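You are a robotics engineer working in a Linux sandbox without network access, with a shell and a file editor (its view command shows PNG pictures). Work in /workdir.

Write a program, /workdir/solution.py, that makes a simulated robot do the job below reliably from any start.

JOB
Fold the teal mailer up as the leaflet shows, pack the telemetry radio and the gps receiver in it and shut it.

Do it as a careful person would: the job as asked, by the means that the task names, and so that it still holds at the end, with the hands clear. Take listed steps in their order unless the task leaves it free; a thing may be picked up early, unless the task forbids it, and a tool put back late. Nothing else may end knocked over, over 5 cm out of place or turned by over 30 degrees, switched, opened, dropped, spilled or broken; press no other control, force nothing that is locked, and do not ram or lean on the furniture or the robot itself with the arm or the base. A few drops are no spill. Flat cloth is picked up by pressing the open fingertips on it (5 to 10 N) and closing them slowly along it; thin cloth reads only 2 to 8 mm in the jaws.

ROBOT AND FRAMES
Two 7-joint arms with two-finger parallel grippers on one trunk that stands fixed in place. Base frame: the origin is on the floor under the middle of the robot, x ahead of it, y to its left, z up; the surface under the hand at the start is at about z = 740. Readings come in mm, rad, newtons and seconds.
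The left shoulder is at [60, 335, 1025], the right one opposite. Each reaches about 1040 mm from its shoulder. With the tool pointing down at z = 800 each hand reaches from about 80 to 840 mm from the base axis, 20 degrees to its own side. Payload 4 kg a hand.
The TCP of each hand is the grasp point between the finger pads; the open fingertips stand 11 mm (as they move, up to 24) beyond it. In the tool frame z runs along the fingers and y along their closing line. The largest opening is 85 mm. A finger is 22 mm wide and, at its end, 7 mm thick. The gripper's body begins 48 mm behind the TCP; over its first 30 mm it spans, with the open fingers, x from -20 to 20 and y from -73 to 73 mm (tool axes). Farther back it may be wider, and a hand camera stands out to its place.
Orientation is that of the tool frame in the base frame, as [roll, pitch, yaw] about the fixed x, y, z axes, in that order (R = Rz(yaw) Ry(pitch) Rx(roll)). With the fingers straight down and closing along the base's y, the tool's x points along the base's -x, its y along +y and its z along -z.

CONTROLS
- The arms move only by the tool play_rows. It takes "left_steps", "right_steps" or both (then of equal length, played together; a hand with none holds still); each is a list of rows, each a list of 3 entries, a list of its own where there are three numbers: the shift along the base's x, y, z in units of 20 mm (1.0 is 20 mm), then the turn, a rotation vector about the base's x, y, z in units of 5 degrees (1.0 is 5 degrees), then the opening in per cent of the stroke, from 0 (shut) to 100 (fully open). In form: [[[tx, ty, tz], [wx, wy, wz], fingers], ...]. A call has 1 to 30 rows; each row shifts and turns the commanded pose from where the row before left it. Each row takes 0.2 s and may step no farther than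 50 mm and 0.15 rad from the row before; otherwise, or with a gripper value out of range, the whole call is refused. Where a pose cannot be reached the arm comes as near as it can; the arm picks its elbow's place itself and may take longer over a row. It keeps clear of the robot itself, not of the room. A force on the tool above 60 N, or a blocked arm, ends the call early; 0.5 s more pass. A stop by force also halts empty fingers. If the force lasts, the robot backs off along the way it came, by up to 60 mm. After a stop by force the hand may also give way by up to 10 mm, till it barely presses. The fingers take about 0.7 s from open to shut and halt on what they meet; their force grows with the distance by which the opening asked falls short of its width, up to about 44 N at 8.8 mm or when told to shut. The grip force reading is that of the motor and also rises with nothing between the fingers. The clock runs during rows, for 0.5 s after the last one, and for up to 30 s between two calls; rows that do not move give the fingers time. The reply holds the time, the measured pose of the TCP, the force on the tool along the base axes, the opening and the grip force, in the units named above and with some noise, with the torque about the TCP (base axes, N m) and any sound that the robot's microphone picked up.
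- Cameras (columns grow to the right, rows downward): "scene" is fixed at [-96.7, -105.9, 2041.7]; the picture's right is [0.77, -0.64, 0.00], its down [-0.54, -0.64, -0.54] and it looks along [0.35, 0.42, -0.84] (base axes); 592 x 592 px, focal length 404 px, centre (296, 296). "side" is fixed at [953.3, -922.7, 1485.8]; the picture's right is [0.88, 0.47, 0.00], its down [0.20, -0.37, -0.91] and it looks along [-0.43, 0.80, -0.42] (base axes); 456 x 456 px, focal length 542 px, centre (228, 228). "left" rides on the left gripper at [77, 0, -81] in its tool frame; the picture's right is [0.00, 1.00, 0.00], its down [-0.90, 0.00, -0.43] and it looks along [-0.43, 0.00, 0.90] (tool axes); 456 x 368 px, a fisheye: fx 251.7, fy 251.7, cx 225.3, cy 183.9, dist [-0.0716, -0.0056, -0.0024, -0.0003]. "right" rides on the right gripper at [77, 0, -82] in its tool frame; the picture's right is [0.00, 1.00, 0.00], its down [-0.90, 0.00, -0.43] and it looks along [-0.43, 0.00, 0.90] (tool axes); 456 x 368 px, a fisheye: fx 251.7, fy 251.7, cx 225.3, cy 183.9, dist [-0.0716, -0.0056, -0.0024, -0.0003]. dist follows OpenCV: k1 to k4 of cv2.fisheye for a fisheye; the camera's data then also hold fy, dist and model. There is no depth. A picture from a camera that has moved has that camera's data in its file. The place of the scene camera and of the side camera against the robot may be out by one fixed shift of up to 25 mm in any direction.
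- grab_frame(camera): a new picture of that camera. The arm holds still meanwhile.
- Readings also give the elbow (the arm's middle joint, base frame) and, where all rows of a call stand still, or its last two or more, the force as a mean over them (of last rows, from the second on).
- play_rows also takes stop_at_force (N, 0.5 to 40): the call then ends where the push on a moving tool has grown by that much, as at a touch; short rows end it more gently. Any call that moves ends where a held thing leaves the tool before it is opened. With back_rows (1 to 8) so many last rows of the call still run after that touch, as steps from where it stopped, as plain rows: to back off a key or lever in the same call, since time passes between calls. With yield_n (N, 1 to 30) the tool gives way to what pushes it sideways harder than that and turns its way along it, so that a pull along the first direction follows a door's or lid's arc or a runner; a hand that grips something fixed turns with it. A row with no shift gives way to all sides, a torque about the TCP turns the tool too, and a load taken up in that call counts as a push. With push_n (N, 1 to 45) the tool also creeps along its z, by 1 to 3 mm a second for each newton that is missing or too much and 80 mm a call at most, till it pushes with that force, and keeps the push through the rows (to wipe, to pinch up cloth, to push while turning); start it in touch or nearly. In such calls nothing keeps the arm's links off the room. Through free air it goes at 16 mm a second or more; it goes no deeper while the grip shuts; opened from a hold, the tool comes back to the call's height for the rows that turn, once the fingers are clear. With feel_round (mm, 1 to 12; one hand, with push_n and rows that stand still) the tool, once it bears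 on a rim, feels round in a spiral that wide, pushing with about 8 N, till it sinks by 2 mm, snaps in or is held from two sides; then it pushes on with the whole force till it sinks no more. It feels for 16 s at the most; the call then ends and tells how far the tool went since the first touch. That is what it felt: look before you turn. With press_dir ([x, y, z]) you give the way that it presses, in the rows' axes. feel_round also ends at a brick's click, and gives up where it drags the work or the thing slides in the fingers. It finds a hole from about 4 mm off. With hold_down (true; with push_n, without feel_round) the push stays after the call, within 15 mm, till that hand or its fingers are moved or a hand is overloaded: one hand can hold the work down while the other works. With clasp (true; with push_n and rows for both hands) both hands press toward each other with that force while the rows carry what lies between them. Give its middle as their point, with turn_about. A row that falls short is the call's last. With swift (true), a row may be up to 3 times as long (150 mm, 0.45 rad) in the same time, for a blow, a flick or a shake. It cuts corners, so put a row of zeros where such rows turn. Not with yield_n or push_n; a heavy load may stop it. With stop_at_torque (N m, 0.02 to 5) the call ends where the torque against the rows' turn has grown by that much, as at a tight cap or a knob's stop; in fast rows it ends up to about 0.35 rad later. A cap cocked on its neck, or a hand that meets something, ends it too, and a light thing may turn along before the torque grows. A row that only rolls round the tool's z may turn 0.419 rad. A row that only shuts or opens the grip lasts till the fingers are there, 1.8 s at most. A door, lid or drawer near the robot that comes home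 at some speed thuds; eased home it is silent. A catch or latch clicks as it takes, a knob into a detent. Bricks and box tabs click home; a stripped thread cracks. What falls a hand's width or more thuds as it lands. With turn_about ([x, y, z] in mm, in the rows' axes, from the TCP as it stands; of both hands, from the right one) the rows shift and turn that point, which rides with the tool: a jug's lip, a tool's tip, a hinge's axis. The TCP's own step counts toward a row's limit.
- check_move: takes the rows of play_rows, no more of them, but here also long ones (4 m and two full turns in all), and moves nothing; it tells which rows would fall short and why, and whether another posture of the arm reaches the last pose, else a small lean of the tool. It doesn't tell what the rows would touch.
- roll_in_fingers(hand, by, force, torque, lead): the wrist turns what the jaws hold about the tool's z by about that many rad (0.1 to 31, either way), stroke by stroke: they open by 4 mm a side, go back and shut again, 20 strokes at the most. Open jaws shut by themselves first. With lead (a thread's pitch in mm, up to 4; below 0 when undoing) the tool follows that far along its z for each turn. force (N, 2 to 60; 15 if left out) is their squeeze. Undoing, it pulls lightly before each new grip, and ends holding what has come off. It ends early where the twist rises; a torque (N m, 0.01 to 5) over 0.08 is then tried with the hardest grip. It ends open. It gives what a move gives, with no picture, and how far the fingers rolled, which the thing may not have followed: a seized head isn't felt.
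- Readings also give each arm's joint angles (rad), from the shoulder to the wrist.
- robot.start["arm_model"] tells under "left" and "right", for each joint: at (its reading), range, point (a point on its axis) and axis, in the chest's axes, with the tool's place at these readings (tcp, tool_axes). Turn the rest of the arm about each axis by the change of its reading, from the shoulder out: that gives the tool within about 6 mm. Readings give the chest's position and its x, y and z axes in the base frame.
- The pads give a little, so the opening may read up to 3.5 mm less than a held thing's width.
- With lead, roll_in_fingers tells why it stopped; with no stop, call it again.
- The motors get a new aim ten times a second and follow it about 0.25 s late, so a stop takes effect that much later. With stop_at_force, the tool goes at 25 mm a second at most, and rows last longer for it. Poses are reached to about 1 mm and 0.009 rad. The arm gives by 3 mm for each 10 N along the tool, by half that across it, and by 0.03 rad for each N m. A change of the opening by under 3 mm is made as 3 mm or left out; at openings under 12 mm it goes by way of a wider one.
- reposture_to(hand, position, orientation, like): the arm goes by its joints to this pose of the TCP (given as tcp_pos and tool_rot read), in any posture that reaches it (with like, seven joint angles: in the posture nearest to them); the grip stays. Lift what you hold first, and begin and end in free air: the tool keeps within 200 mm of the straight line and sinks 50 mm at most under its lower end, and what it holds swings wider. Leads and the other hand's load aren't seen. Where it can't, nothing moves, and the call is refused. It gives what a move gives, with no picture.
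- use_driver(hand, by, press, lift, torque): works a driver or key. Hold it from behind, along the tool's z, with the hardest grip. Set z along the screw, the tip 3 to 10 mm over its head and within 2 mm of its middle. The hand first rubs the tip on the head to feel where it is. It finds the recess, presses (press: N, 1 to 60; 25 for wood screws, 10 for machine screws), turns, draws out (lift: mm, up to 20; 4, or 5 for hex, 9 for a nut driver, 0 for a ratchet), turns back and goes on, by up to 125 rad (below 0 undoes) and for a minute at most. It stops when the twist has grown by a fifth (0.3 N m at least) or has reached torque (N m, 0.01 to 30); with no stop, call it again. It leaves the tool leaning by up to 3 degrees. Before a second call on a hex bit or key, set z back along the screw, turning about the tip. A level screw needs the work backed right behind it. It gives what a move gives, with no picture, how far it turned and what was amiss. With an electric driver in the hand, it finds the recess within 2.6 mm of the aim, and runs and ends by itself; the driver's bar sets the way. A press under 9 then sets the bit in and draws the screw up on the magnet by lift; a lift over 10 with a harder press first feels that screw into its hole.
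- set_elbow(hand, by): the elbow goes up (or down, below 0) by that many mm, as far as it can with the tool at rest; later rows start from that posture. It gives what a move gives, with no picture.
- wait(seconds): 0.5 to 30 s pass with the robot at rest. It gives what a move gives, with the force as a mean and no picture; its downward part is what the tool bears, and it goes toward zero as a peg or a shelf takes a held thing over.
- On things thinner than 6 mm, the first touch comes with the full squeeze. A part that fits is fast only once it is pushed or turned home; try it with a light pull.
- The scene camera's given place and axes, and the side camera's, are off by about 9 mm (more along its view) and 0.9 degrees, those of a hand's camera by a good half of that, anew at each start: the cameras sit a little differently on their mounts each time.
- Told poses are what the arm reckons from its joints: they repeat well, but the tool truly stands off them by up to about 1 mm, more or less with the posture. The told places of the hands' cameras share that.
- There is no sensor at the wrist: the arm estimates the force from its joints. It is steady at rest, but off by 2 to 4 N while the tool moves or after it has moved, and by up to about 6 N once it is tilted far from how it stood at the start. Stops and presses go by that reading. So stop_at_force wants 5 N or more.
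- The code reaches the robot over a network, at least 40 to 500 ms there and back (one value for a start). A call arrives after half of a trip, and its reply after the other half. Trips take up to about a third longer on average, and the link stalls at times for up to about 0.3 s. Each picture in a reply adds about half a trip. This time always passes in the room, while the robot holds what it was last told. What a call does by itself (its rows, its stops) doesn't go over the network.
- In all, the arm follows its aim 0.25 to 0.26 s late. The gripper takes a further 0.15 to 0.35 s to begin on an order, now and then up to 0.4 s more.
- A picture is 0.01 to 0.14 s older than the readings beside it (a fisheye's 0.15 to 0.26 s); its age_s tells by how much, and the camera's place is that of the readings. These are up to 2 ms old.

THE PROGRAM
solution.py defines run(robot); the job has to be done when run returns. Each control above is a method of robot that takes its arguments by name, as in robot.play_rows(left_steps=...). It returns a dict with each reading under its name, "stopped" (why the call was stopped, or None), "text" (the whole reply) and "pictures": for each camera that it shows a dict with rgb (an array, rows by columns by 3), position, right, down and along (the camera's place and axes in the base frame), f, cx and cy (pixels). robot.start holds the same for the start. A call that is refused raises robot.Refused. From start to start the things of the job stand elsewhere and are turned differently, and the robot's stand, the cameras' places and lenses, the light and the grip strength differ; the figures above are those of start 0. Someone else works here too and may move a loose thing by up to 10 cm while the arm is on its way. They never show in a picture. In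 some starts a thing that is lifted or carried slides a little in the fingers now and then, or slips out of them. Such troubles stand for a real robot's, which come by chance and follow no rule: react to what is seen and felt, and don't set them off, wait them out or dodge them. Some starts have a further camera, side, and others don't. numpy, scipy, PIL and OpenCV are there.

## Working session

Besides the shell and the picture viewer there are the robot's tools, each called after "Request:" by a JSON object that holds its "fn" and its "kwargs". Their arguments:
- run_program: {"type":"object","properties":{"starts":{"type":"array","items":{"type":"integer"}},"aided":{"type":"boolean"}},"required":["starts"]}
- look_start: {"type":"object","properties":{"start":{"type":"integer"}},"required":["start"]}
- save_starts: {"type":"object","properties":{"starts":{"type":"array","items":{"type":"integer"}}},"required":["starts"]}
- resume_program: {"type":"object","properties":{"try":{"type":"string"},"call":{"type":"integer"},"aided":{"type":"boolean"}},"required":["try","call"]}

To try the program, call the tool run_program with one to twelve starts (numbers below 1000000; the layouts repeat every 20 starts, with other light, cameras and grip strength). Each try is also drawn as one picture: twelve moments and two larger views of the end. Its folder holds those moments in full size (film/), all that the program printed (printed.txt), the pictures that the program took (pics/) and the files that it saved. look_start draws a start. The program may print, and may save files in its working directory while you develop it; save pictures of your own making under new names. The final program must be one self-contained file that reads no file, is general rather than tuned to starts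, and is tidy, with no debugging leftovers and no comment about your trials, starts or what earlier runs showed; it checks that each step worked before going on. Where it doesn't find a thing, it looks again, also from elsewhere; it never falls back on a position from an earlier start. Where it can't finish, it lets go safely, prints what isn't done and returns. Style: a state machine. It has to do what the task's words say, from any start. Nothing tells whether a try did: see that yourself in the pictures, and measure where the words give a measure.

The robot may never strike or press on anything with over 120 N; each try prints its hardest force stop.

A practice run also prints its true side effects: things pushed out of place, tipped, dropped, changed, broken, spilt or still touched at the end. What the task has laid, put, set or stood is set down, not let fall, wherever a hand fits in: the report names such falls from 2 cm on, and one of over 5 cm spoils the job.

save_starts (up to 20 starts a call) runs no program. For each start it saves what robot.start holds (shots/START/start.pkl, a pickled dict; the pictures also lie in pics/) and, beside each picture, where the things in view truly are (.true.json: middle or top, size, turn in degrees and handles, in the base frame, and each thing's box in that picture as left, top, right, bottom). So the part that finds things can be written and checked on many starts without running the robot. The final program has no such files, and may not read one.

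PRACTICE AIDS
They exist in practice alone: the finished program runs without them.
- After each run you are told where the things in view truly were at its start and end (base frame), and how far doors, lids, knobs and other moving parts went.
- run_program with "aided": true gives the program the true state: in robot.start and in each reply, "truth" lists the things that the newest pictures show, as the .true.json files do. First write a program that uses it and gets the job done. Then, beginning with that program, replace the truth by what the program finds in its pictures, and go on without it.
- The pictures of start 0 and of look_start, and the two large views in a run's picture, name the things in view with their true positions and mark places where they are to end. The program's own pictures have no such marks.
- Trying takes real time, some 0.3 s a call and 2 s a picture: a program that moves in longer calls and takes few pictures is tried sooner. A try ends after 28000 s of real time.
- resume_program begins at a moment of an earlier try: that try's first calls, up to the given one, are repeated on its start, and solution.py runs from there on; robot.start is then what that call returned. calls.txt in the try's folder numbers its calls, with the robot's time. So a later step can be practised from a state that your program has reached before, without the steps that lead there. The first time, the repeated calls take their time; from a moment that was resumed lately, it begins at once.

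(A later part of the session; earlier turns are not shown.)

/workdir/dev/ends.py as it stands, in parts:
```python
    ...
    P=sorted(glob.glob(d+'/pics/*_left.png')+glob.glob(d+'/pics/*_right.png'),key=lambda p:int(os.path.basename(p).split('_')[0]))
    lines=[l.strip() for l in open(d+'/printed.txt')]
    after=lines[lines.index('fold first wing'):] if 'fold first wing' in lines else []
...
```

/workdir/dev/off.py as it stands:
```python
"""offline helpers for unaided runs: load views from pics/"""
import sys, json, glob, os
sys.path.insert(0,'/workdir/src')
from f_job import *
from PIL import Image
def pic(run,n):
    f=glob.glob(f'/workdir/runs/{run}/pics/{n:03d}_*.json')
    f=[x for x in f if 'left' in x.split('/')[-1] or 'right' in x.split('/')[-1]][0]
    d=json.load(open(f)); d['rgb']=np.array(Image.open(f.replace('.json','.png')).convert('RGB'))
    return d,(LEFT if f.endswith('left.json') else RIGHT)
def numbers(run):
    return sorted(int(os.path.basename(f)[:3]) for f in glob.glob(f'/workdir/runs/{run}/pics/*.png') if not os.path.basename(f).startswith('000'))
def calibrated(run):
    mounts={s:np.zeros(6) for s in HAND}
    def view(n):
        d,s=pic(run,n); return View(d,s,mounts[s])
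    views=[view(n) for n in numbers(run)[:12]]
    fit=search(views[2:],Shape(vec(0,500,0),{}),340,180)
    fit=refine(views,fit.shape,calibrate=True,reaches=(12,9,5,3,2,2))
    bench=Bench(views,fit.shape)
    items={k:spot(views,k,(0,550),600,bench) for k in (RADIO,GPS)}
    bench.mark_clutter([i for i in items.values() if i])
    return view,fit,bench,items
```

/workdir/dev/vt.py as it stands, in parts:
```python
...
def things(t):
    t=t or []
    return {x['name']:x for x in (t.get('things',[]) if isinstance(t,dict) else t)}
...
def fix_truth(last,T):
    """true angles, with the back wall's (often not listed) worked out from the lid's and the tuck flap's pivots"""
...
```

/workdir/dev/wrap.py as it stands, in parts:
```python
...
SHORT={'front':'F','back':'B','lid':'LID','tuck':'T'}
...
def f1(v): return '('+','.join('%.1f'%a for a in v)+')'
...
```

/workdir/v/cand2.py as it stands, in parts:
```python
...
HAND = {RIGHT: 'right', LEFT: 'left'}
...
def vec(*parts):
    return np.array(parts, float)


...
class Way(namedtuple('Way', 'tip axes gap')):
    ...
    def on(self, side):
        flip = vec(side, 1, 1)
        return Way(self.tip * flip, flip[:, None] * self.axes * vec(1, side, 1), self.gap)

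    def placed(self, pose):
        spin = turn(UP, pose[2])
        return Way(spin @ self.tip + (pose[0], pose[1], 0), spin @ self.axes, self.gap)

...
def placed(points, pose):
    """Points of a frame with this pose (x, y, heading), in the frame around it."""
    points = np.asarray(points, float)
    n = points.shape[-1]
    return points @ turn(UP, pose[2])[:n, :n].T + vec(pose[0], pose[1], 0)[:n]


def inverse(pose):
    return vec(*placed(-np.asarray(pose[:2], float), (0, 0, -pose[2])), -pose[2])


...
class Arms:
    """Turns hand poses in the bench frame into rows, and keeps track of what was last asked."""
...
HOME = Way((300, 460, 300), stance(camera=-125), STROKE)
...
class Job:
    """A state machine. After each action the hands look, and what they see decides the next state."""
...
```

```bash
cd /workdir && R=runs/070_start225; ls $R/pics | grep png | tr '\n' ' '; echo; head -c 1500 $R/calls.txt; echo; wc $R/calls.txt; cat dev/wrap.py; ls $R/film
```

```text
000_left.png 000_right.png 000_scene.png 000_side.png 007_right.png 008_left.png 011_right.png 012_left.png 014_right.png 015_left.png 017_right.png 020_right.png 022_right.png 026_left.png 028_left.png 030_left.png 036_right.png 047_right.png 048_left.png 060_right.png 061_left.png 081_right.png 082_left.png 104_right.png 105_left.png 115_right.png 116_left.png 132_right.png 133_left.png 150_right.png 151_left.png 166_right.png 167_left.png 182_right.png 183_left.png 207_left.png 209_right.png 210_left.png 231_right.png 232_left.png 267_right.png 268_left.png 283_right.png 284_left.png 294_right.png 295_left.png 304_right.png 305_left.png 315_right.png 316_left.png 326_right.png 327_left.png 336_right.png 337_left.png 347_right.png 348_left.png 357_right.png 358_left.png 368_right.png 369_left.png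 378_right.png 379_left.png 389_right.png 390_left.png 399_right.png 400_left.png 410_right.png 411_left.png 420_right.png 421_left.png 431_right.png 432_left.png 441_right.png 442_left.png 452_right.png 453_left.png 462_right.png 463_left.png 473_right.png 474_left.png 483_right.png 484_left.png 493_right.png 494_left.png 504_right.png 505_left.png 514_right.png 515_left.png 
1 1.8 s play_rows
2 3.2 s play_rows
3 6.3 s reposture_to
4 8.9 s reposture_to
5 10.5 s play_rows
6 10.6 s grab_frame
7 10.7 s grab_frame
8 13.0 s play_rows
9 13.1 s grab_frame
10 13.2 s grab_frame
11 15.1 s play_rows
12 15.2 s grab_frame
13 15.3 s grab_frame
14 17.6 s play_rows
15 17.6 s grab_frame
16 19.9 s play_rows
17 20.0 s grab_frame
18 22.2 s play_rows
19 22.3 s grab_frame
20 24.8 s play_rows
21 27.1 s play_rows
22 27.2 s grab_frame
23 29.5 s play_rows
24 29.6 s grab_frame
25 31.8 s play_rows
26 31.9 s grab_frame
27 34.4 s play_rows
28 54.4 s play_rows
29 55.6 s play_rows
30 55.7 s grab_frame
31 57.1 s play_rows
32 58.5 s play_rows
33 60.8 s play_rows
34 62.7 s play_rows
35 63.7 s play_rows
36 65.3 s play_rows
37 66.9 s play_rows
38 69.9 s play_rows
39 69.9 s grab_frame
40 70.1 s grab_frame
41 73.6 s play_rows
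42 74.8 s play_rows
43 76.1 s play_rows
44 77.7 s play_rows
45 78.9 s play_rows
46 82.7 s play_rows
47 84.7 s play_rows
48 87.7 s play_rows
49 87.7 s grab_frame
50 87.9 s grab_frame
51 91.9 s play_rows
52 92.6 s play_rows
53 94.0 s play_rows
54 95.9 s play_rows
55 97.3 s play_rows
56 100.7 s play_rows
57 103.0 s play_rows
58 104.2 s play_rows
59 105.6 s play_rows
60 107.6 s play_rows
61 109.5 s play_rows
62 112.1 s play_rows
63 114.2 s play_rows
64 118.7 s play_rows
65 118.8 s grab_frame
66 119.0 s grab_frame
67 121.3 s play_rows
68 122.3 s play_rows
69 123.6 s play_rows
70 125.4 s play_rows
71 129.8 s play_rows
72 130.8 s play_rows
73 133.8 s play_rows
74 137.7 s
  463  1852 10069 runs/070_start225/calls.txt
"""dev wrapper: logs estimates against truth, saves views and job states"""
import sys,pickle,os,time,copy,traceback; sys.path[:0]=['/workdir/dev','/workdir/src']
from vt import *
import f_job; from f_job import *
SHORT={'front':'F','back':'B','lid':'LID','tuck':'T'}
for s,S in((1,'R'),(-1,'L')): SHORT.update({(a,s):S+b for a,b in(('front ear','FE'),('back ear','BE'),('outer','O'),('top','T'),('inner','I'),('wing','W'))})
def ii(v): return '('+','.join('%d'%round(a) for a in v)+')'
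def f1(v): return '('+','.join('%.1f'%a for a in v)+')'
class Proxy:
    def __init__(s,robot,f):
        s.r=robot; s.f=f; s.n=0; s.start=robot.start; s.Refused=robot.Refused; s.T={}; s.last={}; s.job=None; s.truth(robot.start); s.verbose=False; s.t=0
    def truth(s,r):
        t=things(r.get('truth'))
        if t: s.last=t; s.T.update(t)
    def __getattr__(s,name):
        def call(**k):
            s.n+=1; r=getattr(s.r,name)(**k); s.truth(r); s.t=r.get('time_s',s.t)
            extra=[l.replace('; the commanded pose is now the measured one','').replace('the force on the tool changed by as much as was asked','touch').split('; the commanded')[0][:150] for l in r['text'].split('\n') if l and not l.startswith(('time_s','left_','right_','chest','left joints','right joints','head pan','stops so far'))]
            if name!='grab_frame' and (extra or s.verbose and s.job.performing):
                J=s.job; out=[]
                for sd in HAND:
                    if HAND[sd]+'_steps' in k or extra and 'heard' not in extra[0] and J.arms.aim[sd].tip[2]<70:
                        old=J.arms.state; J.arms.state=r; w=J.arms.measured(sd); F=J.arms.force(sd); J.arms.state=old
                        pose=J.shape.pose if J.shape else (0,0,0)
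                        out.append('%s%s F%s w%.1f'%(HAND[sd][0],ii(w.placed(inverse(pose)).tip),ii(F),w.gap))
                print('    #%d'%s.n,*out,s.changes() if s.verbose else '',*extra,file=s.f,flush=True)
            return r
        return call
    def changes(s):
        A=fix_truth(s.last,s.T)[1]; old=s.__dict__.setdefault('shown',{}); ch={k:v for k,v in A.items() if abs(v-old.get(k,0))>2}; old.update(ch)
        p=fix_truth(s.last,s.T)[0]; d=None if p is None else placed(p[:2],inverse(s.job.shape.pose))
        return ' '.join('%s=%d'%(SHORT[k],v) for k,v in ch.items())+('' if p is None else ' |%d,%d,%d'%tuple(np.round([*d,wrap(p[2]-s.job.shape.pose[2])])))
def true_items(T):
    out={}
    for kind in(RADIO,GPS):
        t=T.get(kind.name)
        if t:
            c=bench(t['centre']); out[kind]=(c,wrap(t['yaw']+90),t['tilt'])
    return out
class DevJob(Job):
    performing=False
    def log(s,*a): print(*a,file=s.px.f,flush=True)
    def view(s,side):
        pic=s.arms.picture(side); s.shots.append(dict(pic=pic,side=side,n=s.px.n,state=s.state,truth=dict(s.px.last),T=dict(s.px.T),mount=s.mounts[side].copy(),shape=s.shape,worked=dict(s.worked),way=s.arms.aim[side]))
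        return View(pic,side,s.mounts[side])
    def perform(s,side,moves,afresh=True):
        k=s.cfg.get('split',{}).get(s.state[0])
        if k and s.px.verbose:
            moves=[Move(m.ways[i:i+k],m.step,m.pause*(i+k>=len(m.ways))) for m in moves for i in range(0,len(m.ways),k)]
        s.performing=True; Job.perform(s,side,moves,afresh); s.performing=False
    def compare(s,names):
        tp,A,fresh=fix_truth(s.px.last,s.px.T)
        names=[k for k in PANELS if k in names or (k in fresh and abs(A[k]-s.shape.angle(k))>(5 if k in('back','lid','front') else 10))]
        return 'pose%s'%f1(s.shape.pose)+('' if tp is None else ' err%s'%f1((*(s.shape.pose-tp)[:2],wrap(s.shape.pose[2]-tp[2]))))+' '+' '.join('%s=%d%s'%(SHORT[k],s.shape.angle(k),('/%d' if k in fresh else '/%d?')%A[k] if k in A else '') for k in names)
    def look(s,hopeful=True):
        w=list(s.worked); t=time.process_time()
        try: Job.look(s,hopeful)
        finally: s.log('  look',s.compare(w),'cpu%.1f'%(time.process_time()-t))
    def items_line(s):
        T=true_items(s.px.T); out=[]
        for k,it in s.items.items():
            out.append(k.name[:3]+ii(it.pose))
            if k in s.berths: out.append('in'+ii((*placed(it.pose[:2],inverse(s.shape.pose)),wrap(it.pose[2]-s.shape.pose[2]))))
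            if k in T:
                c=placed((18.0*(k==RADIO),0),it.pose); out.append('err%s z%d t%d'%(ii((*(c-T[k][0][:2]),(wrap(2*(it.pose[2]-T[k][1]))/2)*(k==RADIO))),T[k][0][2],T[k][2]))
        return ' '.join(out)
    def survey(s):
        Job.survey(s); s.log('  survey',s.compare([]),s.items_line(),'lid',s.lid_side,ii(s.lid_pose),'wall',ii(s.wall_pose))
    def pick(s,kind,*a):
        r=Job.pick(s,kind,*a); s.log('  picked cam%d lean%d w%.1f'%(*r,s.arms.width(a[0])),s.items_line()); return r
    def check_packing(s,k): Job.check_packing(s,k); s.log('  packed' if k in s.packed else '  astray',s.items_line())
    def park(s,k): Job.park(s,k); s.log('  parked',s.items_line())
    def recover(s):
        s.log('  TROUBLE',repr(sys.exc_info()[1])[:200]); Job.recover(s)
    def decide(s):
        r=Job.decide(s)
        keep={k:v for k,v in s.__dict__.items() if k not in('arms','px','shots','views','cfg','saved')}
        s.saved[s.px.n]=pickle.dumps(dict(job={**keep,'state':r},aim=s.arms.aim,T=s.px.T))
        s.log('#%d %ds'%(s.px.n,s.px.t),describe(r) if r else 'END', ii(s.legs[0]) if r==('slide',) else '')
        s.px.verbose=bool(r) and r[0] in s.cfg.get('verbose',())
        if r and (r[0] in s.cfg.get('stop',()) or describe(r) in s.cfg.get('stop',())): return None
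        return r
def dev_run(robot,**cfg):
    f=open('log.txt','w'); px=Proxy(robot,f); J=DevJob(px); J.px=px; px.job=J; J.shots=[]; J.cfg=cfg; J.saved={}
    if cfg.get('resume'):
        cand=cfg['resume'] if isinstance(cfg['resume'],list) else [cfg['resume']]
        def when(c): return [float(l.split()[1]) for l in open(glob.glob(f'/workdir/runs/{c[0]}*/calls.txt')[0]) if l.split()[0]==str(c[1])][0]
        folder,n=min(cand,key=lambda c:abs(when(c)-robot.start['time_s'])); old=pickle.load(open(glob.glob(f'/workdir/runs/{folder}*/states.pkl')[0],'rb')); d=pickle.loads(old[n]); J.saved={k:v for k,v in old.items() if k<=n}
        J.__dict__.update({k:v for k,v in d['job'].items() if k!='performing'}); J.packed=J.packed or {}; J.arms.aim=d['aim']; px.T={**d['T'],**px.T}; px.n=n; J.log('resumed',n,J.state)
        if 'left_tcp_pos' not in J.arms.state: J.arms.wait(0.5)
        px.verbose=J.state[0] in cfg.get('verbose',())
        if cfg.get('hook'): cfg['hook'](J)
    try: J.run()
    except Exception: J.log(traceback.format_exc())
    finally:
        J.log('final %ds'%px.t,' '.join('%s=%d'%(SHORT[k],v) for k,v in sorted(true_angles(px.T).items(),key=lambda a:SHORT[a[0]])))
        pickle.dump(J.shots,open('shots.pkl','wb')); pickle.dump(J.saved,open('states.pkl','wb'))
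00_0s.png
01_54s.png
02_79s.png
03_119s.png
04_170s.png
05_214s.png
06_307s.png
07_381s.png
08_535s.png
09_741s.png
10_822s.png
11_948s.png
```

```bash
cd /workdir && R=runs/070_start225; python3 - <<'E'
import cv2,numpy as np,glob
R='/workdir/runs/070_start225/pics/'
def im(n):
    f=glob.glob(R+'%03d_*.png'%n)[0]; i=cv2.imread(f)[0:300,50:420].copy(); cv2.putText(i,f.split('/')[-1],(2,14),0,.5,(255,0,255),2); return i
rows=[[207,209,210,231],[232,267,268,283],[284,294,295,357]]
cv2.imwrite('/workdir/v/a.png',np.vstack([np.hstack([im(n) for n in r]) for r in rows]))
E
awk '$1>=150 && $1<=260' $R/calls.txt | awk '{printf "%s:%s:%s ", $1,$2,substr($4,1,1)}'
```

```text
150:307.1:g 151:307.2:g 152:312.6:p 153:313.4:p 154:314.7:p 155:316.9:p 156:318.3:p 157:322.6:p 158:323.8:p 159:328.5:p 160:333.1:w 161:335.9:p 162:337.3:p 163:339.0:p 164:341.1:p 165:345.3:p 166:349.9:w 167:352.4:p 168:353.8:p 169:355.9:p 170:359.7:p 171:362.6:p 172:362.7:g 173:365.3:p 174:365.4:g 175:365.6:g 176:371.9:p 177:372.8:p 178:374.1:p 179:375.9:p 180:377.0:p 181:381.0:p 182:382.0:p 183:385.2:p 184:388.8:w 185:390.3:p 186:393.4:p 187:394.8:p 188:396.1:p 189:397.7:p 190:401.3:w 191:403.1:p 192:405.1:p 193:409.6:p 194:409.7:g 195:409.9:g 196:416.0:p 197:416.8:p 198:418.3:p 199:420.1:p 200:421.4:p 201:424.8:p 202:426.9:p 203:430.2:p 204:435.4:p 205:438.2:p 206:440.0:p 207:441.8:p 208:444.0:p 209:445.8:p 210:447.4:p 211:448.9:p 212:450.5:p 213:451.7:p 214:453.3:p 215:454.7:p 216:455.7:p 217:457.2:p 218:458.8:p 219:459.8:p 220:461.4:p 221:462.8:p 222:463.8:p 223:466.4:w 224:469.5:p 225:472.3:p 226:476.0:p 227:476.1:g 228:476.3:g 229:481.9:p 230:482.7:p 231:483.9:p 232:486.1:p 233:487.5:p 234:491.2:p 235:492.7:p 236:496.7:p 237:505.3:w 238:507.1:p 239:508.3:p 240:510.3:p 241:514.1:p 242:514.1:g 243:514.3:g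 244:519.8:p 245:521.7:p 246:523.1:p 247:525.1:p 248:526.7:p 249:529.5:p 250:531.0:p 251:534.6:p 252:534.7:g 253:534.8:g 254:540.0:p 255:541.9:p 256:543.4:p 257:546.1:p 258:547.7:p 259:550.4:p 260:552.0:p 
```

View /workdir/v/a.png

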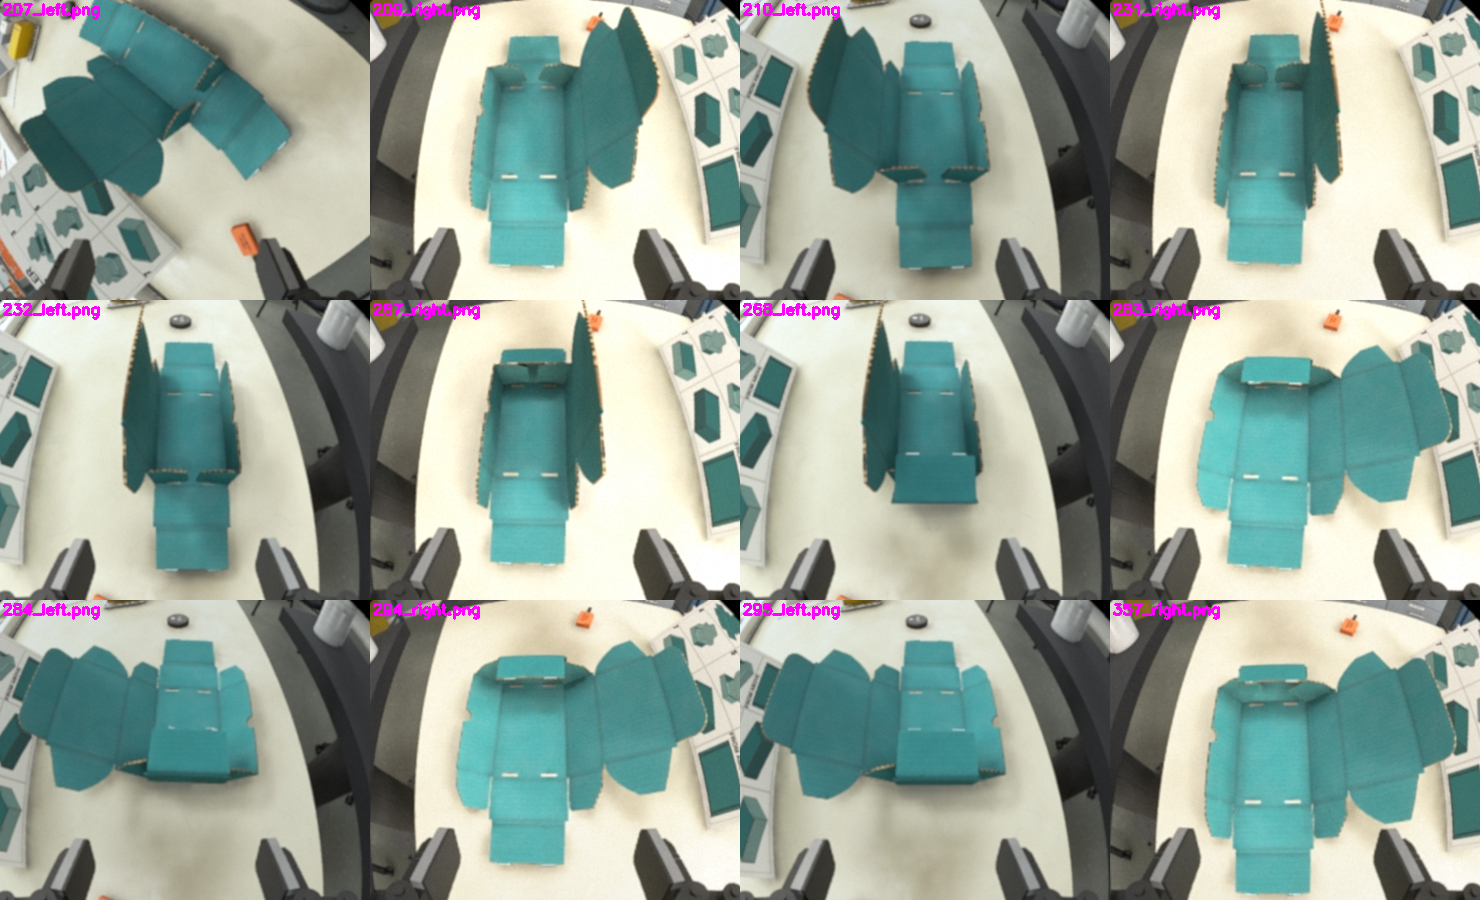

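```bash
cd /workdir && cat dev/dry2.py | head -70; cat dev/h2.py | head -30; cat dev/vt.py; cat dev/ed.py; cat build.py
```

```text
"""dry run: reach and clearance of free moves. usage: dry2.py start [x y heading of wall station]"""
import sys; sys.path.insert(0,'/workdir/dev')
from vt import *
import f_job; from f_job import *
import geo
G={'front':'F','back':'B','lid':'LID','tuck':'T'}
for s,S in((1,'R'),(-1,'L')): G.update({(a,s):S+b for a,b in(('front ear','FE'),('back ear','BE'),('outer','O'),('top','T'),('inner','I'),('wing','W'))})
ST=pickle.load(open('/workdir/shots/5/start.pkl','rb'))
class DA(Arms):
    def __init__(s):
        s.state=ST; s.heard=''; s.arm={k:geo.Arm(ST,HAND[k]) for k in HAND}; s.q={k:np.array(HOME_JOINTS) for k in HAND}; s.aim={k:HOME.on(k) for k in HAND}; s.log=[]; s.rows_n=0; s.calls=0
    def measured(s,k): return s.aim[k]
    def settle(s,k): pass
    def wait(s,t): s.rows_n+=5*t; s.calls+=1
    def width(s,k): return s.aim[k].gap+9
    def force(s,k): return vec(0,0,0)
    def play(s,paths,step=40.,free=False,carrying=False,touch=None):
        pl={k:s.rows(s.aim[k],p,step) for k,p in paths.items()}; s.heard+='click'; n=max(map(len,pl.values())); s.rows_n+=n; s.calls+=1
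        for i in range(n):
            for k,p in pl.items():
                w=s.aim[k]=p[min(i,len(p)-1)][1]; a=s.arm[k]; s.q[k],e=a.ik(BENCH_AXES@w.tcp+BENCH_ORIGIN,BENCH_AXES@w.axes,s.q[k]); m=np.minimum(s.q[k]-a.rng[:,0],a.rng[:,1]-s.q[k])
                s.log.append((k,dict(s.aim),step,e,m,s.calls))
        return True
class DJ(Job):
    def __init__(s,st):
        s.arms=DA(); a=s.arms; Arms.__init__,old=(lambda *a:None),Arms.__init__; Job.__init__(s,None); s.arms=a; s.st=st
    def survey(s):
        V,M,d=survey(s.st); s.shape=refine(V,Shape(true_pose(d['truth'],{}),{}),calibrate=True).shape; s.bench=Bench(V,s.shape); s.find_items(V); s.bench.mark_clutter(s.items.values())
        s.lid_side,s.lid_pose=lid_station(s.bench); s.wall_pose=wall_station(s.bench)
        if len(sys.argv)>2: s.wall_pose=vec(*map(float,sys.argv[2:5]))
        print('start',s.shape.pose,'lid',s.lid_side,s.lid_pose,'wall',s.wall_pose,[i.pose for i in s.items.values()])
    def view(s,k): return None
    def press_lid(s): Job.press_lid(s); s.lid_home=True
    def look(s,hopeful=True): [s.perform(k,[move(FRONT)]) for k in HAND if {('wing',k),('back ear',k)}&set(s.worked)]; s.rest(*HAND); s.views=[]; s.shape=s.shape.bent(s.worked); s.worked={}
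    def press(s,ways,N): s.arms.play({k:[w.by(z=22),w.by(z=1)] for k,w in ways.items()},step=39)
    def decide(s):
        r=Job.decide(s); s.report(); s.before=s.shape; return r
    def report(s):
        out={}; b=getattr(s,'before',s.shape); sts=[(sh,np.vstack([p[p[:,2]>4] for p in geo.panel_pts({G[k]:v for k,v in sh.angles.items()}).values()]+[[[0,0,-500]]])) for sh in(b,s.shape)]
        def note(key,v,t):
            if key not in out or v<out[key][0]: out[key]=(v,t)
        for k,aim,step,e,m,c in s.arms.log:
            w=aim[k].placed(inverse(b.pose)); t='%s(%d,%d,%d)'%(HAND[k][0],*w.tip)
            if e>1e-3: note((k,'UNREACH j%d'%(m.argmin()+1)),-e*300,t)
            elif m.min()<.08: note((k,'j%d'%(m.argmin()+1)),m.min(),t)
            if FAST: continue
            H=geo.place(*w); o=aim[-k].placed(inverse(b.pose))
            if np.linalg.norm(o.tip-w.tip)<330:
                d=geo.hh(H,geo.place(*o))
                if d[0]<12: note((k,'HAND'),d[0],t+d[1]+'/'+d[2])
            if step>=25:
                d=max(geo.dist(geo.place(*aim[k].placed(inverse(sh.pose))),P) for sh,P in sts)
                if d[0]<5.5: note((k,'card '+d[1][:-1]),d[0]-1.35,t)
        if out or s.state[0] in('park',): print(' ',s.state[0],*[getattr(a,'name',a) for a in s.state[1:]],*['| %s %.1f %s'%(k[1],*v) for k,v in out.items()],*([s.items[s.state[1]].pose] if s.state[0]=='park' else []))
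        s.arms.log=[]
import os; FAST=os.environ.get('FAST')
f_job.spot0=spot
def fake(views,kind,*a): return spot(views,kind,*a) if len(views)>2 else J.items[kind]
f_job.spot=fake
J=DJ(int(sys.argv[1])); J.run(); print('slides',J.tries['slide',],'time',J.arms.rows_n*.2+J.arms.calls*.8,'calls',J.arms.calls)
from wrap import *
def hook(J,shares=None):
    todo={RADIO:0.22,GPS:0.2} if J.px.n!=292 else {RADIO:0.34,GPS:0.33}
    def carry(J,kind,side,path):
        if kind in todo and J.state[0]=='pack':
            share=todo.pop(kind); a,b=path[-3],path[-2]
            at=Way(b.tip+share*(a.tip-b.tip),b.axes,kind.width)
            J.arms.play({side:[opened(w,kind.width-10) for w in path[:-2]+[at]]},step=25,carrying=True)
            J.arms.play({side:[opened(at,kind.width+10)]*3})
            del J.items[kind]; raise Trouble('test slip')
        Job.carry(J,kind,side,path)
    type(J).carry=carry
import sys,pickle,glob,time; sys.path.insert(0,'/workdir/src')
from c_sight import *
np.set_printoptions(precision=1,suppress=True,linewidth=200)
NAMES={'front wall':'front','back wall':'back','lid':'lid','tuck flap':'tuck'}
for s,n in HAND.items(): NAMES.update({f'{n} {a}':(b,s) for a,b in (('lid wing','wing'),('front ear','front ear'),('back ear','back ear'),('outer wall','outer'),('wall top','top'),('inner wall','inner'))})
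NAMES={'teal mailer '+k:v for k,v in NAMES.items()}
def things(t):
    t=t or []
    return {x['name']:x for x in (t.get('things',[]) if isinstance(t,dict) else t)}
def bench(p): return (np.array(p,float)-BENCH_ORIGIN)@BENCH_AXES
def true_angles(T): return {NAMES[k]:v['now'] for k,v in T.items() if k in NAMES}
def true_pose(last,A):
    F=fold(A); P=[];Q=[]
    for k,v in last.items():
        n=NAMES.get(k)
        if n in('front','back') or (isinstance(n,tuple) and n[0] in('outer','top','inner')):
            pn=PANELS[n]; R,t=F[pn.parent]; P.append((R@vec(*pn.hinge,1.35)+t)[:2]); Q.append(bench(v['pivot'])[:2])
    m=last.get('teal mailer')
    if m is None: return None
    c=bench(m['centre'])[:2]; yaw=m['yaw']+90
    if len(P)>=4:
        P=np.array(P+[(0,0)]);Q=np.array(Q+[c]);a=P-P.mean(0);b=Q-Q.mean(0); yaw=np.degrees(np.arctan2((a[:,0]*b[:,1]-a[:,1]*b[:,0]).sum(),(a*b).sum())); c=Q.mean(0)-placed(P.mean(0),(0,0,yaw))
    return vec(*c,wrap(yaw))
def survey(s):
    d=pickle.load(open(sorted(glob.glob(f'/workdir/runs/*_start{s}/survey.pkl'))[-1],'rb')); M={k:np.zeros(6) for k in HAND}
    return [View(v['pic'],v['side'],M[v['side']]) for v in d['views']],M,d

def fix_truth(last,T):
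    """true angles, with the back wall's (often not listed) worked out from the lid's and the tuck flap's pivots"""
    A=true_angles(T); L=true_angles(last); p=true_pose(last,A) if A else None
    if p is not None and 'back' not in L:
        for nm,key in(('teal mailer tuck flap','tuck'),('teal mailer lid','lid')):
            if nm in last and (key=='lid' or 'lid' in L):
                q=placed(bench(last[nm]['pivot']),inverse(p)); F=fold({'lid':A.get('lid',0)}); R,t=F[PANELS[key].parent]; m=R@vec(*PANELS[key].hinge,1.35)+t
                A['back']=heading((q[1]-54,q[2]-1.6))-heading((m[1]-54,m[2]-1.35)); L['back']=A['back']; break
    return p,A,set(L)
class F:
    def __init__(s,name): s.p='/workdir/'+name; s.s=open(s.p).read()
    def __enter__(s): return s
    def __exit__(s,*a):
        if not a[0]: open(s.p,'w').write(s.s)
    def rep(s,a,b):
        assert s.s.count(a)==1,(s.s.count(a),a); s.s=s.s.replace(a,b)
    def between(s,a,b,new):
        i=s.s.index(a); j=s.s.index(b,i) if b else len(s.s); s.s=s.s[:i]+new+s.s[j:]
import re,sys,glob
parts=[re.sub(r'^from \w+ import \*\n','\n\n',open(p).read()) for p in sorted(glob.glob('/workdir/src/?_*.py'))]
open(sys.argv[1] if len(sys.argv)>1 else '/workdir/solution.py','w').write(''.join(parts))
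```

```bash
cd /workdir && cat > dev/rebuild.py <<'E'
"""rebuild.py run [failed rolls]: re-derive an unaided try's job states from its pictures; writes states.pkl for resuming"""
import sys; sys.path.insert(0,'/workdir/dev')
from off import *
from wrap import SHORT,f1
import pickle
run=sys.argv[1]; D=f'/workdir/runs/{run}/'
N=numbers(run); calls=[int(l.split()[0]) for l in open(D+'calls.txt') if 'grab_frame' in l]
lines=[l.rstrip() for l in open(D+'printed.txt')]
class DA(Arms):
    def __init__(s): s.heard=''; s.aim={k:HOME.on(k) for k in HAND}; s.k=0; s.clicks=True
    def measured(s,k): return s.aim[k]
    def settle(s,k): pass
    def wait(s,t): pass
    def width(s,k): return s.aim[k].gap+9
    def force(s,k): return vec(0,0,0)
    def reposture(s,k,way,j): s.aim[k]=way
    def play(s,paths,step=40.,free=False,carrying=False,touch=None):
        for k,p in paths.items(): s.aim[k]=list(p)[-1]
        s.heard+='click'*s.clicks; return True
    def picture(s,side):
        d,sd=pic(run,N[s.k]); assert sd==side,(N[s.k],side); s.k+=1; return d
class J(Job):
    def __init__(s):
        old,Arms.__init__=Arms.__init__,lambda *a:None; Job.__init__(s,None); Arms.__init__=old; s.arms=DA(); s.saved={}
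    def roll_wall(s,side):
        s.arms.clicks=HAND[side] not in sys.argv[2:] or s.tries[s.state]>1; Job.roll_wall(s,side)
    def decide(s):
        r=Job.decide(s); n=calls[s.arms.k-1]
        keep={k:v for k,v in s.__dict__.items() if k not in('arms','views','saved')}
        s.saved[n]=pickle.dumps(dict(job={**keep,'state':r},aim=s.arms.aim,T={}))
        print('   #%d pic %d'%(n,N[s.arms.k-1]),f1(s.shape.pose),' '.join('%s=%d'%(SHORT[k],v) for k,v in s.shape.angles.items()))
        pickle.dump(s.saved,open(D+'states.pkl','wb'))
        return r
J().run()
E
timeout 500 python3 dev/rebuild.py 070_start225 left 2>&1 | head -40
```

```text
survey
   #26 pic 30 (-50.5,502.1,2.2) 
park gps receiver
   #40 pic 48 (-50.9,502.7,2.3) 
slide
   #50 pic 61 (43.8,375.8,0.7) 
bend tuck
   #66 pic 82 (44.0,374.1,0.1) T=17
raise lid
   #84 pic 105 (43.1,374.0,-0.2) T=18 B=82 LID=2
slide
   #93 pic 116 (0.0,498.4,-0.0) T=18 B=76 LID=3
bend front
   #107 pic 133 (-1.5,506.5,-1.8) T=18 B=75 LID=3 F=12
raise front
   #123 pic 151 (-2.1,509.6,-3.7) T=18 B=75 LID=3 F=84
bend inner right
   #137 pic 167 (-2.1,510.7,-3.8) T=18 B=75 LID=3 F=84 RI=19
bend inner left
   #151 pic 183 (-2.6,511.2,-3.6) T=18 B=75 LID=3 F=84 RI=19 LI=22
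fold ears left
   #175 pic 210 (-1.6,510.9,-3.7) T=18 B=66 LID=2 F=74 RI=19 LI=22 LBE=94 LFE=94
right walls left
   #195 pic 232 (-1.3,512.0,-4.3) T=18 B=81 LID=4 F=84 RI=19 LI=22 LBE=95 LFE=95
roll wall left
   #228 pic 268 (-1.9,513.1,-4.8) T=18 B=80 LID=4 F=84 RI=19 LI=88 LBE=61 LFE=59 LO=52 LT=50
fold ears left
   #243 pic 284 (3.4,518.7,-7.1) T=18 B=38 LID=2 F=40 RI=19 LI=88 LBE=96 LFE=84 LO=52 LT=50
slide
   #253 pic 295 (4.4,519.3,-7.2) T=18 B=37 LID=3 F=40 RI=19 LI=88 LBE=97 LFE=86 LO=52 LT=50
slide
   #263 pic 305 (4.3,518.6,-7.0) T=18 B=38 LID=2 F=40 RI=19 LI=88 LBE=97 LFE=86 LO=52 LT=50
slide
   #273 pic 316 (4.6,519.0,-7.0) T=18 B=38 LID=2 F=40 RI=19 LI=88 LBE=96 LFE=86 LO=52 LT=50
slide
   #283 pic 327 (5.8,519.7,-7.0) T=18 B=38 LID=2 F=40 RI=19 LI=88 LBE=97 LFE=85 LO=52 LT=50
slide
   #293 pic 337 (6.6,520.3,-6.9) T=18 B=39 LID=1 F=40 RI=19 LI=88 LBE=96 LFE=84 LO=52 LT=50
slide
   #303 pic 348 (24.4,518.7,-6.4) T=18 B=39 LID=1 F=40 RI=19 LI=88 LBE=96 LFE=80 LO=52 LT=50
```

```bash
cd /workdir && ./dv "resume=('070_start225',195),verbose=('roll_wall',),split={'roll_wall':1},stop=('fold_ears','roll_wall','right_walls','slide','bend_inner')" && cat solution.py
```

```text
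import sys; sys.path.insert(0,'/workdir/dev')
from wrap import *
def run(robot): dev_run(robot,resume=('070_start225',195),verbose=('roll_wall',),split={'roll_wall':1},stop=('fold_ears','roll_wall','right_walls','slide','bend_inner'))
```

Request:
{"fn": "resume_program", "kwargs": {"try": "070_start225", "call": 195, "aided": true}}

```text
start 225: the program ran to its end; ended at 487 s after 56 calls; force stops 0; side effects: none; picture: runs/071_start225/film.png
truly, at the start (base frame, mm): teal mailer middle [502.0, 51.0, 741.0], turned -88.0 degrees; telemetry radio middle [673.0, 293.0, 748.0], turned 66.0 degrees; teal mailer inside top [506.0, 51.0, 743.0], turned -88.0 degrees; gps receiver middle [495.0, -283.0, 748.0], turned -111.0 degrees; teal mailer left wall top middle [496.0, 201.0, 741.0], turned to 0.0 degrees (shut 90.0, open 0.0); teal mailer left outer wall middle [498.0, 169.0, 741.0], turned to -0.0 degrees (shut 90.0, open 0.0); teal mailer left inner wall middle [495.0, 234.0, 741.0], turned to 0.0 degrees (shut 90.0, open 0.0); teal mailer left back ear middle [580.0, 162.0, 741.0], turned to 0.0 degrees (shut 90.0, open 0.0); teal mailer left front ear middle [416.0, 156.0, 741.0], turned to -0.0 degrees (shut 90.0, open 0.0); teal mailer right front ear middle [424.0, -61.0, 741.0], turned to -0.0 degrees (shut 90.0, open 0.0); teal mailer right inner wall middle [509.0, -132.0, 741.0], turned to 0.0 degrees (shut 90.0, open 0.0); teal mailer right wall top middle [508.0, -100.0, 741.0], turned to 0.0 degrees (shut 90.0, open 0.0); teal mailer right outer wall middle [507.0, -67.0, 741.0], turned to -0.0 degrees (shut 90.0, open 0.0); teal mailer left lid wing middle [664.0, 155.0, 741.0], turned to 0.0 degrees (shut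 90.0, open 0.0); teal mailer back wall middle [586.0, 54.0, 741.0], turned to -0.0 degrees (shut 90.0, open 0.0); teal mailer front wall middle [419.0, 47.0, 741.0], turned to 0.0 degrees (shut 90.0, open 0.0)
truly, at the end (base frame, mm): teal mailer middle [513.0, 2.0, 741.0], turned -94.0 degrees; telemetry radio middle [673.0, 293.0, 748.0], turned 66.0 degrees; teal mailer inside top [517.0, 2.0, 743.0], turned -94.0 degrees; gps receiver middle [505.0, -310.0, 748.0], turned -97.0 degrees; teal mailer left lid wing middle [577.0, 96.0, 853.0], turned to 0.2 degrees (shut 90.0, open 0.0); teal mailer right lid wing middle [564.0, -101.0, 853.0], turned to -6.8 degrees (shut 90.0, open 0.0); teal mailer tuck flap middle [562.0, -2.0, 930.0], turned to 19.7 degrees (shut 90.0, open 0.0); teal mailer left wall top middle [519.0, 87.0, 800.0], turned to 90.7 degrees (shut 90.0, open 0.0); teal mailer right inner wall middle [498.0, -179.0, 752.0], turned to 19.2 degrees (shut 90.0, open 0.0); teal mailer right back ear middle [560.0, -111.0, 770.0], turned to -3.7 degrees (shut 90.0, open 0.0); teal mailer left outer wall middle [519.0, 90.0, 771.0], turned to 89.5 degrees (shut 90.0, open 0.0); teal mailer lid middle [569.0, -3.0, 853.0], turned to 1.2 degrees (shut 90.0, open 0.0); teal mailer left back ear middle [550.0, 84.0, 770.0], turned to 89.4 degrees (shut 90.0, open 0.0); teal mailer left inner wall middle [519.0, 83.0, 771.0], turned to 88.6 degrees (shut 90.0, open 0.0); teal mailer right front ear middle [447.0, -102.0, 770.0], turned to -6.0 degrees (shut 90.0, open 0.0); teal mailer right wall top middle [501.0, -149.0, 742.0], turned to 0.8 degrees (shut 90.0, open 0.0)
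truly, parts that move: teal mailer left wall top turns from 90 (shut) to 0 (open) degrees: 0 at the start, 0 to 91.8 on the way, 90.7 at the end; teal mailer left outer wall turns from 90 (shut) to 0 (open) degrees: -0 at the start, -0.1 to 91 on the way, 89.5 at the end; teal mailer left inner wall turns from 90 (shut) to 0 (open) degrees: 0 at the start, 0 to 134.8 on the way, 88.6 at the end; teal mailer left back ear turns from 90 (shut) to 0 (open) degrees: 0 at the start, -16.9 to 160.8 on the way, 89.4 at the end; teal mailer left front ear turns from 90 (shut) to 0 (open) degrees: -0 at the start, -18.1 to 159.9 on the way, 89.4 at the end; teal mailer right front ear turns from 90 (shut) to 0 (open) degrees: -0 at the start, -18.1 to -0 on the way, -6 at the end; teal mailer right inner wall turns from 90 (shut) to 0 (open) degrees: 0 at the start, 0 to 46.8 on the way, 19.2 at the end; teal mailer right wall top turns from 90 (shut) to 0 (open) degrees: 0 at the start, 0 to 14.5 on the way, 0.8 at the end
roll wall left
The mailer is folded, packed and shut.
```

```bash
cd /workdir && cat runs/071_start225/log.txt; cat > solution.py <<'E'
import sys; sys.path.insert(0,'/workdir/dev')
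from wrap import *
def run(robot):
    T=things(robot.start.get('truth')); r=robot.wait(seconds=0.5); T.update(things(r.get('truth')))
    print(robot.start['text'][:200].split('\n')[0])
    A=Arms(robot); pose=vec(-1.3,512,-4.3)
    for s in HAND: w=A.measured(s).placed(inverse(pose)); print(HAND[s],f1(w.tip),f1(A.force(s)),w.gap)
    p,An,fr=fix_truth(T,T); print(p,{SHORT[k]:v for k,v in An.items()})
    for c in('left','right','side'): robot.grab_frame(camera=c)
E
```

```text
resumed 195 ('roll_wall', -1)
    #196 r(130,-9,140) F(1,0,1) w0.0 RW=-6 T=19 RI=19 LI=20 RBE=-3 LBE=93 LFE=92 RFE=-6 F=83 B=83 |-1,0,0
    #197 r(56,-8,66) F(2,1,-1) w0.0  |-1,0,0
    #202 l(-227,-2,129) F(1,4,-1) w0.0  |-1,0,0
    #203 l(-223,1,28) F(1,2,1) w0.0  |-1,0,0
    #204 l(-219,1,8) F(2,3,0) w0.0  |-1,0,0
    #205 l(-201,1,5) F(2,2,1) w0.0 LI=23 LT=2 LO=3 |0,0,0
    #206 l(-198,1,9) F(2,3,0) w0.0 LI=26 |0,0,0
    #207 l(-194,1,17) F(0,4,-2) w0.0 LI=29 LT=4 LO=6 |0,0,0
    #208 l(-185,1,34) F(0,3,0) w0.0 LI=32 LO=13 |0,0,0
    #209 l(-175,1,50) F(1,5,-1) w0.0 LT=7 LO=22 |0,0,0
    #210 l(-161,1,66) F(0,5,-1) w0.0 LI=34 LO=32 |0,0,0
    #211 l(-142,1,88) F(0,3,-1) w0.0 LO=47 |0,0,0
    #212 l(-131,1,90) F(1,3,1) w20.2 LI=37 LO=56 |0,0,0
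    #213 l(-128,1,85) F(1,3,1) w44.6 LO=65 |0,0,0
    #214 l(-132,1,79) F(0,2,2) w72.0 LI=34 LO=71 |-1,0,0
    #215 l(-116,1,73) F(2,3,0) w72.0 LI=31 LO=78 |0,0,0
    #216 l(-95,2,65) F(3,3,-1) w72.0 LO=87 |0,0,0
    #217 l(-72,1,60) F(0,5,0) w68.4 LI=42 LFE=96 LT=12 LO=90 |0,0,0
    #218 l(-70,1,56) F(1,3,1) w61.6 LI=55 LBE=95 LT=15 |-1,0,0
    #219 l(-68,1,51) F(2,4,2) w55.1 LI=71 LBE=93 |-1,0,0
    #220 l(-69,1,46) F(2,2,2) w48.2 LI=88 LFE=92 |-1,0,0
    #221 l(-71,0,40) F(1,1,2) w42.8 LI=104 |-1,0,0
    #222 l(-74,1,34) F(2,3,1) w34.9 LI=121 LBE=91 LT=11 LO=88 |-1,0,0
    #223 l(-77,1,31) F(1,3,3) w27.7 LI=133 LBE=89 LFE=89 |-1,0,0
    #224 l(-79,1,28) F(2,2,5) w23.8 LT=17 |-1,0,0
    #225 l(-80,0,26) F(2,0,5) w20.2 LT=28 |-1,0,0
    #226 l(-86,1,23) F(1,1,7) w10.1 LI=124 LT=53 LO=90 |-1,1,0
    #227 l(-86,1,23) F(-1,2,6) w9.4 LI=121 LT=57 |-1,1,0
    #228 l(-86,1,23) F(-1,2,6) w9.4  |-1,1,0
    #229 l(-86,1,23) F(-1,2,7) w9.4  |-1,1,0
    #230 l(-86,1,23) F(-1,2,5) w9.4  |-1,1,0
    #231 l(-84,1,21) F(3,1,1) w16.6 LI=119 LT=51 |-1,1,0
    #232 l(-85,1,21) F(3,1,0) w16.6  |-1,1,0
    #233 l(-84,26,31) F(0,0,0) w16.6 LI=122 LT=47 |-1,1,0
    #234 l(-84,25,18) F(1,0,11) w15.8 LI=105 LT=67 |-1,1,0
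    #235 l(-83,25,17) F(-2,-5,27) w15.8 LI=100 LT=72 |-1,1,0
    #236 l(-83,25,17) F(-2,-5,26) w15.8  |-1,1,0
    #237 l(-84,25,17) F(-1,-5,30) w14.0 LI=104 LT=70 |-1,1,0
    #238 l(-87,25,17) F(-3,-5,30) w9.7 LI=110 |-1,1,0
    #239 l(-87,25,17) F(-3,-5,30) w9.7  |-1,1,0
    #240 l(-85,25,15) F(-5,-5,24) w16.6 LI=95 LT=85 |-1,1,0 heard: click, click
    #241 l(-84,25,15) F(-4,-5,24) w16.6 F=86 |-1,1,0
    #242 l(-84,25,15) F(-4,-5,24) w16.6 B=85 |-1,1,0
    #243 l(-84,25,15) F(-5,-6,34) w16.6 LI=88 LT=91 |-1,1,0
    #244  |-1,1,0
    #245 l(-85,26,25) F(-1,1,1) w16.6 B=87 |-1,1,0
    #246 l(-85,25,25) F(0,1,1) w30.2  |-1,1,0
    #247 l(-84,6,94) F(2,2,1) w30.2  |-1,1,0
  look pose(-1.0,513.0,-4.5) err(0.9,0.6,0.0)  cpu0.4
#251 487s fold ears right 
final 487s B=87 F=87 LBE=89 LFE=89 LI=88 LID=1 LO=89 LT=90 LW=0 RBE=-3 RFE=-6 RI=19 RO=0 RT=0 RW=-6 T=19
```

Request:
{"fn": "resume_program", "kwargs": {"try": "070_start225", "call": 205, "aided": true}}

```text
start 225: the program ran to its end; ended at 440 s after 4 calls; force stops 0; side effects: spares mailer is still touched; spares mailer left side is still touched; spares mailer left inner is still touched; picture: runs/072_start225/film.png
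truly, at the start (base frame, mm): teal mailer middle [502.0, 51.0, 741.0], turned -88.0 degrees; telemetry radio middle [673.0, 293.0, 748.0], turned 66.0 degrees; teal mailer inside top [506.0, 51.0, 743.0], turned -88.0 degrees; gps receiver middle [495.0, -283.0, 748.0], turned -111.0 degrees; teal mailer left wall top middle [496.0, 201.0, 741.0], turned to 0.0 degrees (shut 90.0, open 0.0); teal mailer left outer wall middle [498.0, 169.0, 741.0], turned to -0.0 degrees (shut 90.0, open 0.0); teal mailer left inner wall middle [495.0, 234.0, 741.0], turned to 0.0 degrees (shut 90.0, open 0.0); teal mailer left back ear middle [580.0, 162.0, 741.0], turned to 0.0 degrees (shut 90.0, open 0.0); teal mailer left front ear middle [416.0, 156.0, 741.0], turned to -0.0 degrees (shut 90.0, open 0.0); teal mailer right front ear middle [424.0, -61.0, 741.0], turned to -0.0 degrees (shut 90.0, open 0.0); teal mailer right inner wall middle [509.0, -132.0, 741.0], turned to 0.0 degrees (shut 90.0, open 0.0); teal mailer right wall top middle [508.0, -100.0, 741.0], turned to 0.0 degrees (shut 90.0, open 0.0); teal mailer right outer wall middle [507.0, -67.0, 741.0], turned to -0.0 degrees (shut 90.0, open 0.0); teal mailer left lid wing middle [664.0, 155.0, 741.0], turned to 0.0 degrees (shut 90.0, open 0.0); teal mailer back wall middle [586.0, 54.0, 741.0], turned to -0.0 degrees (shut 90.0, open 0.0); teal mailer front wall middle [419.0, 47.0, 741.0], turned to 0.0 degrees (shut 90.0, open 0.0)
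truly, at the end (base frame, mm): teal mailer middle [513.0, 1.0, 741.0], turned -94.0 degrees; telemetry radio middle [673.0, 293.0, 748.0], turned 66.0 degrees; teal mailer inside top [517.0, 1.0, 743.0], turned -94.0 degrees; gps receiver middle [505.0, -310.0, 748.0], turned -97.0 degrees; teal mailer left wall top middle [519.0, 87.0, 803.0], turned to 33.4 degrees (shut 90.0, open 0.0); teal mailer left inner wall middle [518.0, 77.0, 778.0], turned to 129.0 degrees (shut 90.0, open 0.0); teal mailer left outer wall middle [519.0, 89.0, 771.0], turned to 90.4 degrees (shut 90.0, open 0.0); teal mailer left front ear middle [486.0, 89.0, 772.0], turned to 89.9 degrees (shut 90.0, open 0.0); teal mailer left back ear middle [553.0, 83.0, 772.0], turned to 89.9 degrees (shut 90.0, open 0.0); teal mailer right outer wall middle [503.0, -116.0, 742.0], turned to 0.0 degrees (shut 90.0, open 0.0); teal mailer right front ear middle [445.0, -102.0, 769.0], turned to -6.0 degrees (shut 90.0, open 0.0); teal mailer right back ear middle [563.0, -112.0, 769.0], turned to -3.7 degrees (shut 90.0, open 0.0); teal mailer front wall middle [456.0, 6.0, 771.0], turned to 83.6 degrees (shut 90.0, open 0.0); teal mailer right wall top middle [501.0, -149.0, 742.0], turned to 0.8 degrees (shut 90.0, open 0.0); teal mailer left lid wing middle [586.0, 94.0, 853.0], turned to 0.2 degrees (shut 90.0, open 0.0); teal mailer back wall middle [570.0, -3.0, 771.0], turned to 83.1 degrees (shut 90.0, open 0.0)
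truly, parts that move: teal mailer left wall top turns from 90 (shut) to 0 (open) degrees: 0 at the start, 0 to 33.4 on the way, 33.4 at the end; teal mailer left outer wall turns from 90 (shut) to 0 (open) degrees: -0 at the start, -0 to 90.9 on the way, 90.4 at the end; teal mailer left inner wall turns from 90 (shut) to 0 (open) degrees: 0 at the start, 0 to 132.6 on the way, 129 at the end; teal mailer left back ear turns from 90 (shut) to 0 (open) degrees: 0 at the start, 0 to 95.3 on the way, 89.9 at the end; teal mailer left front ear turns from 90 (shut) to 0 (open) degrees: -0 at the start, -0 to 96.1 on the way, 89.9 at the end; teal mailer right front ear turns from 90 (shut) to 0 (open) degrees: -0 at the start, -6 to -0 on the way, -6 at the end; teal mailer right inner wall turns from 90 (shut) to 0 (open) degrees: 0 at the start, 0 to 19.2 on the way, 19.2 at the end; teal mailer right wall top turns from 90 (shut) to 0 (open) degrees: 0 at the start, 0 to 0.8 on the way, 0.8 at the end
time_s: 438.2
right (55.1,-6.8,3.1) (6.2,-4.6,25.1) 0.0
left (-80.0,-0.1,28.4) (3.5,-1.9,8.6) 20.5
[ -1.  512.5  -4.3] {'LT': 31.8, 'LI': 129.7, 'LO': 90.4, 'LFE': 89.9, 'LBE': 89.9, 'RO': 0.0, 'RFE': -6.0, 'RBE': -3.7, 'F': 83.6, 'RT': 0.8, 'LW': 0.2, 'B': 83.1}
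```

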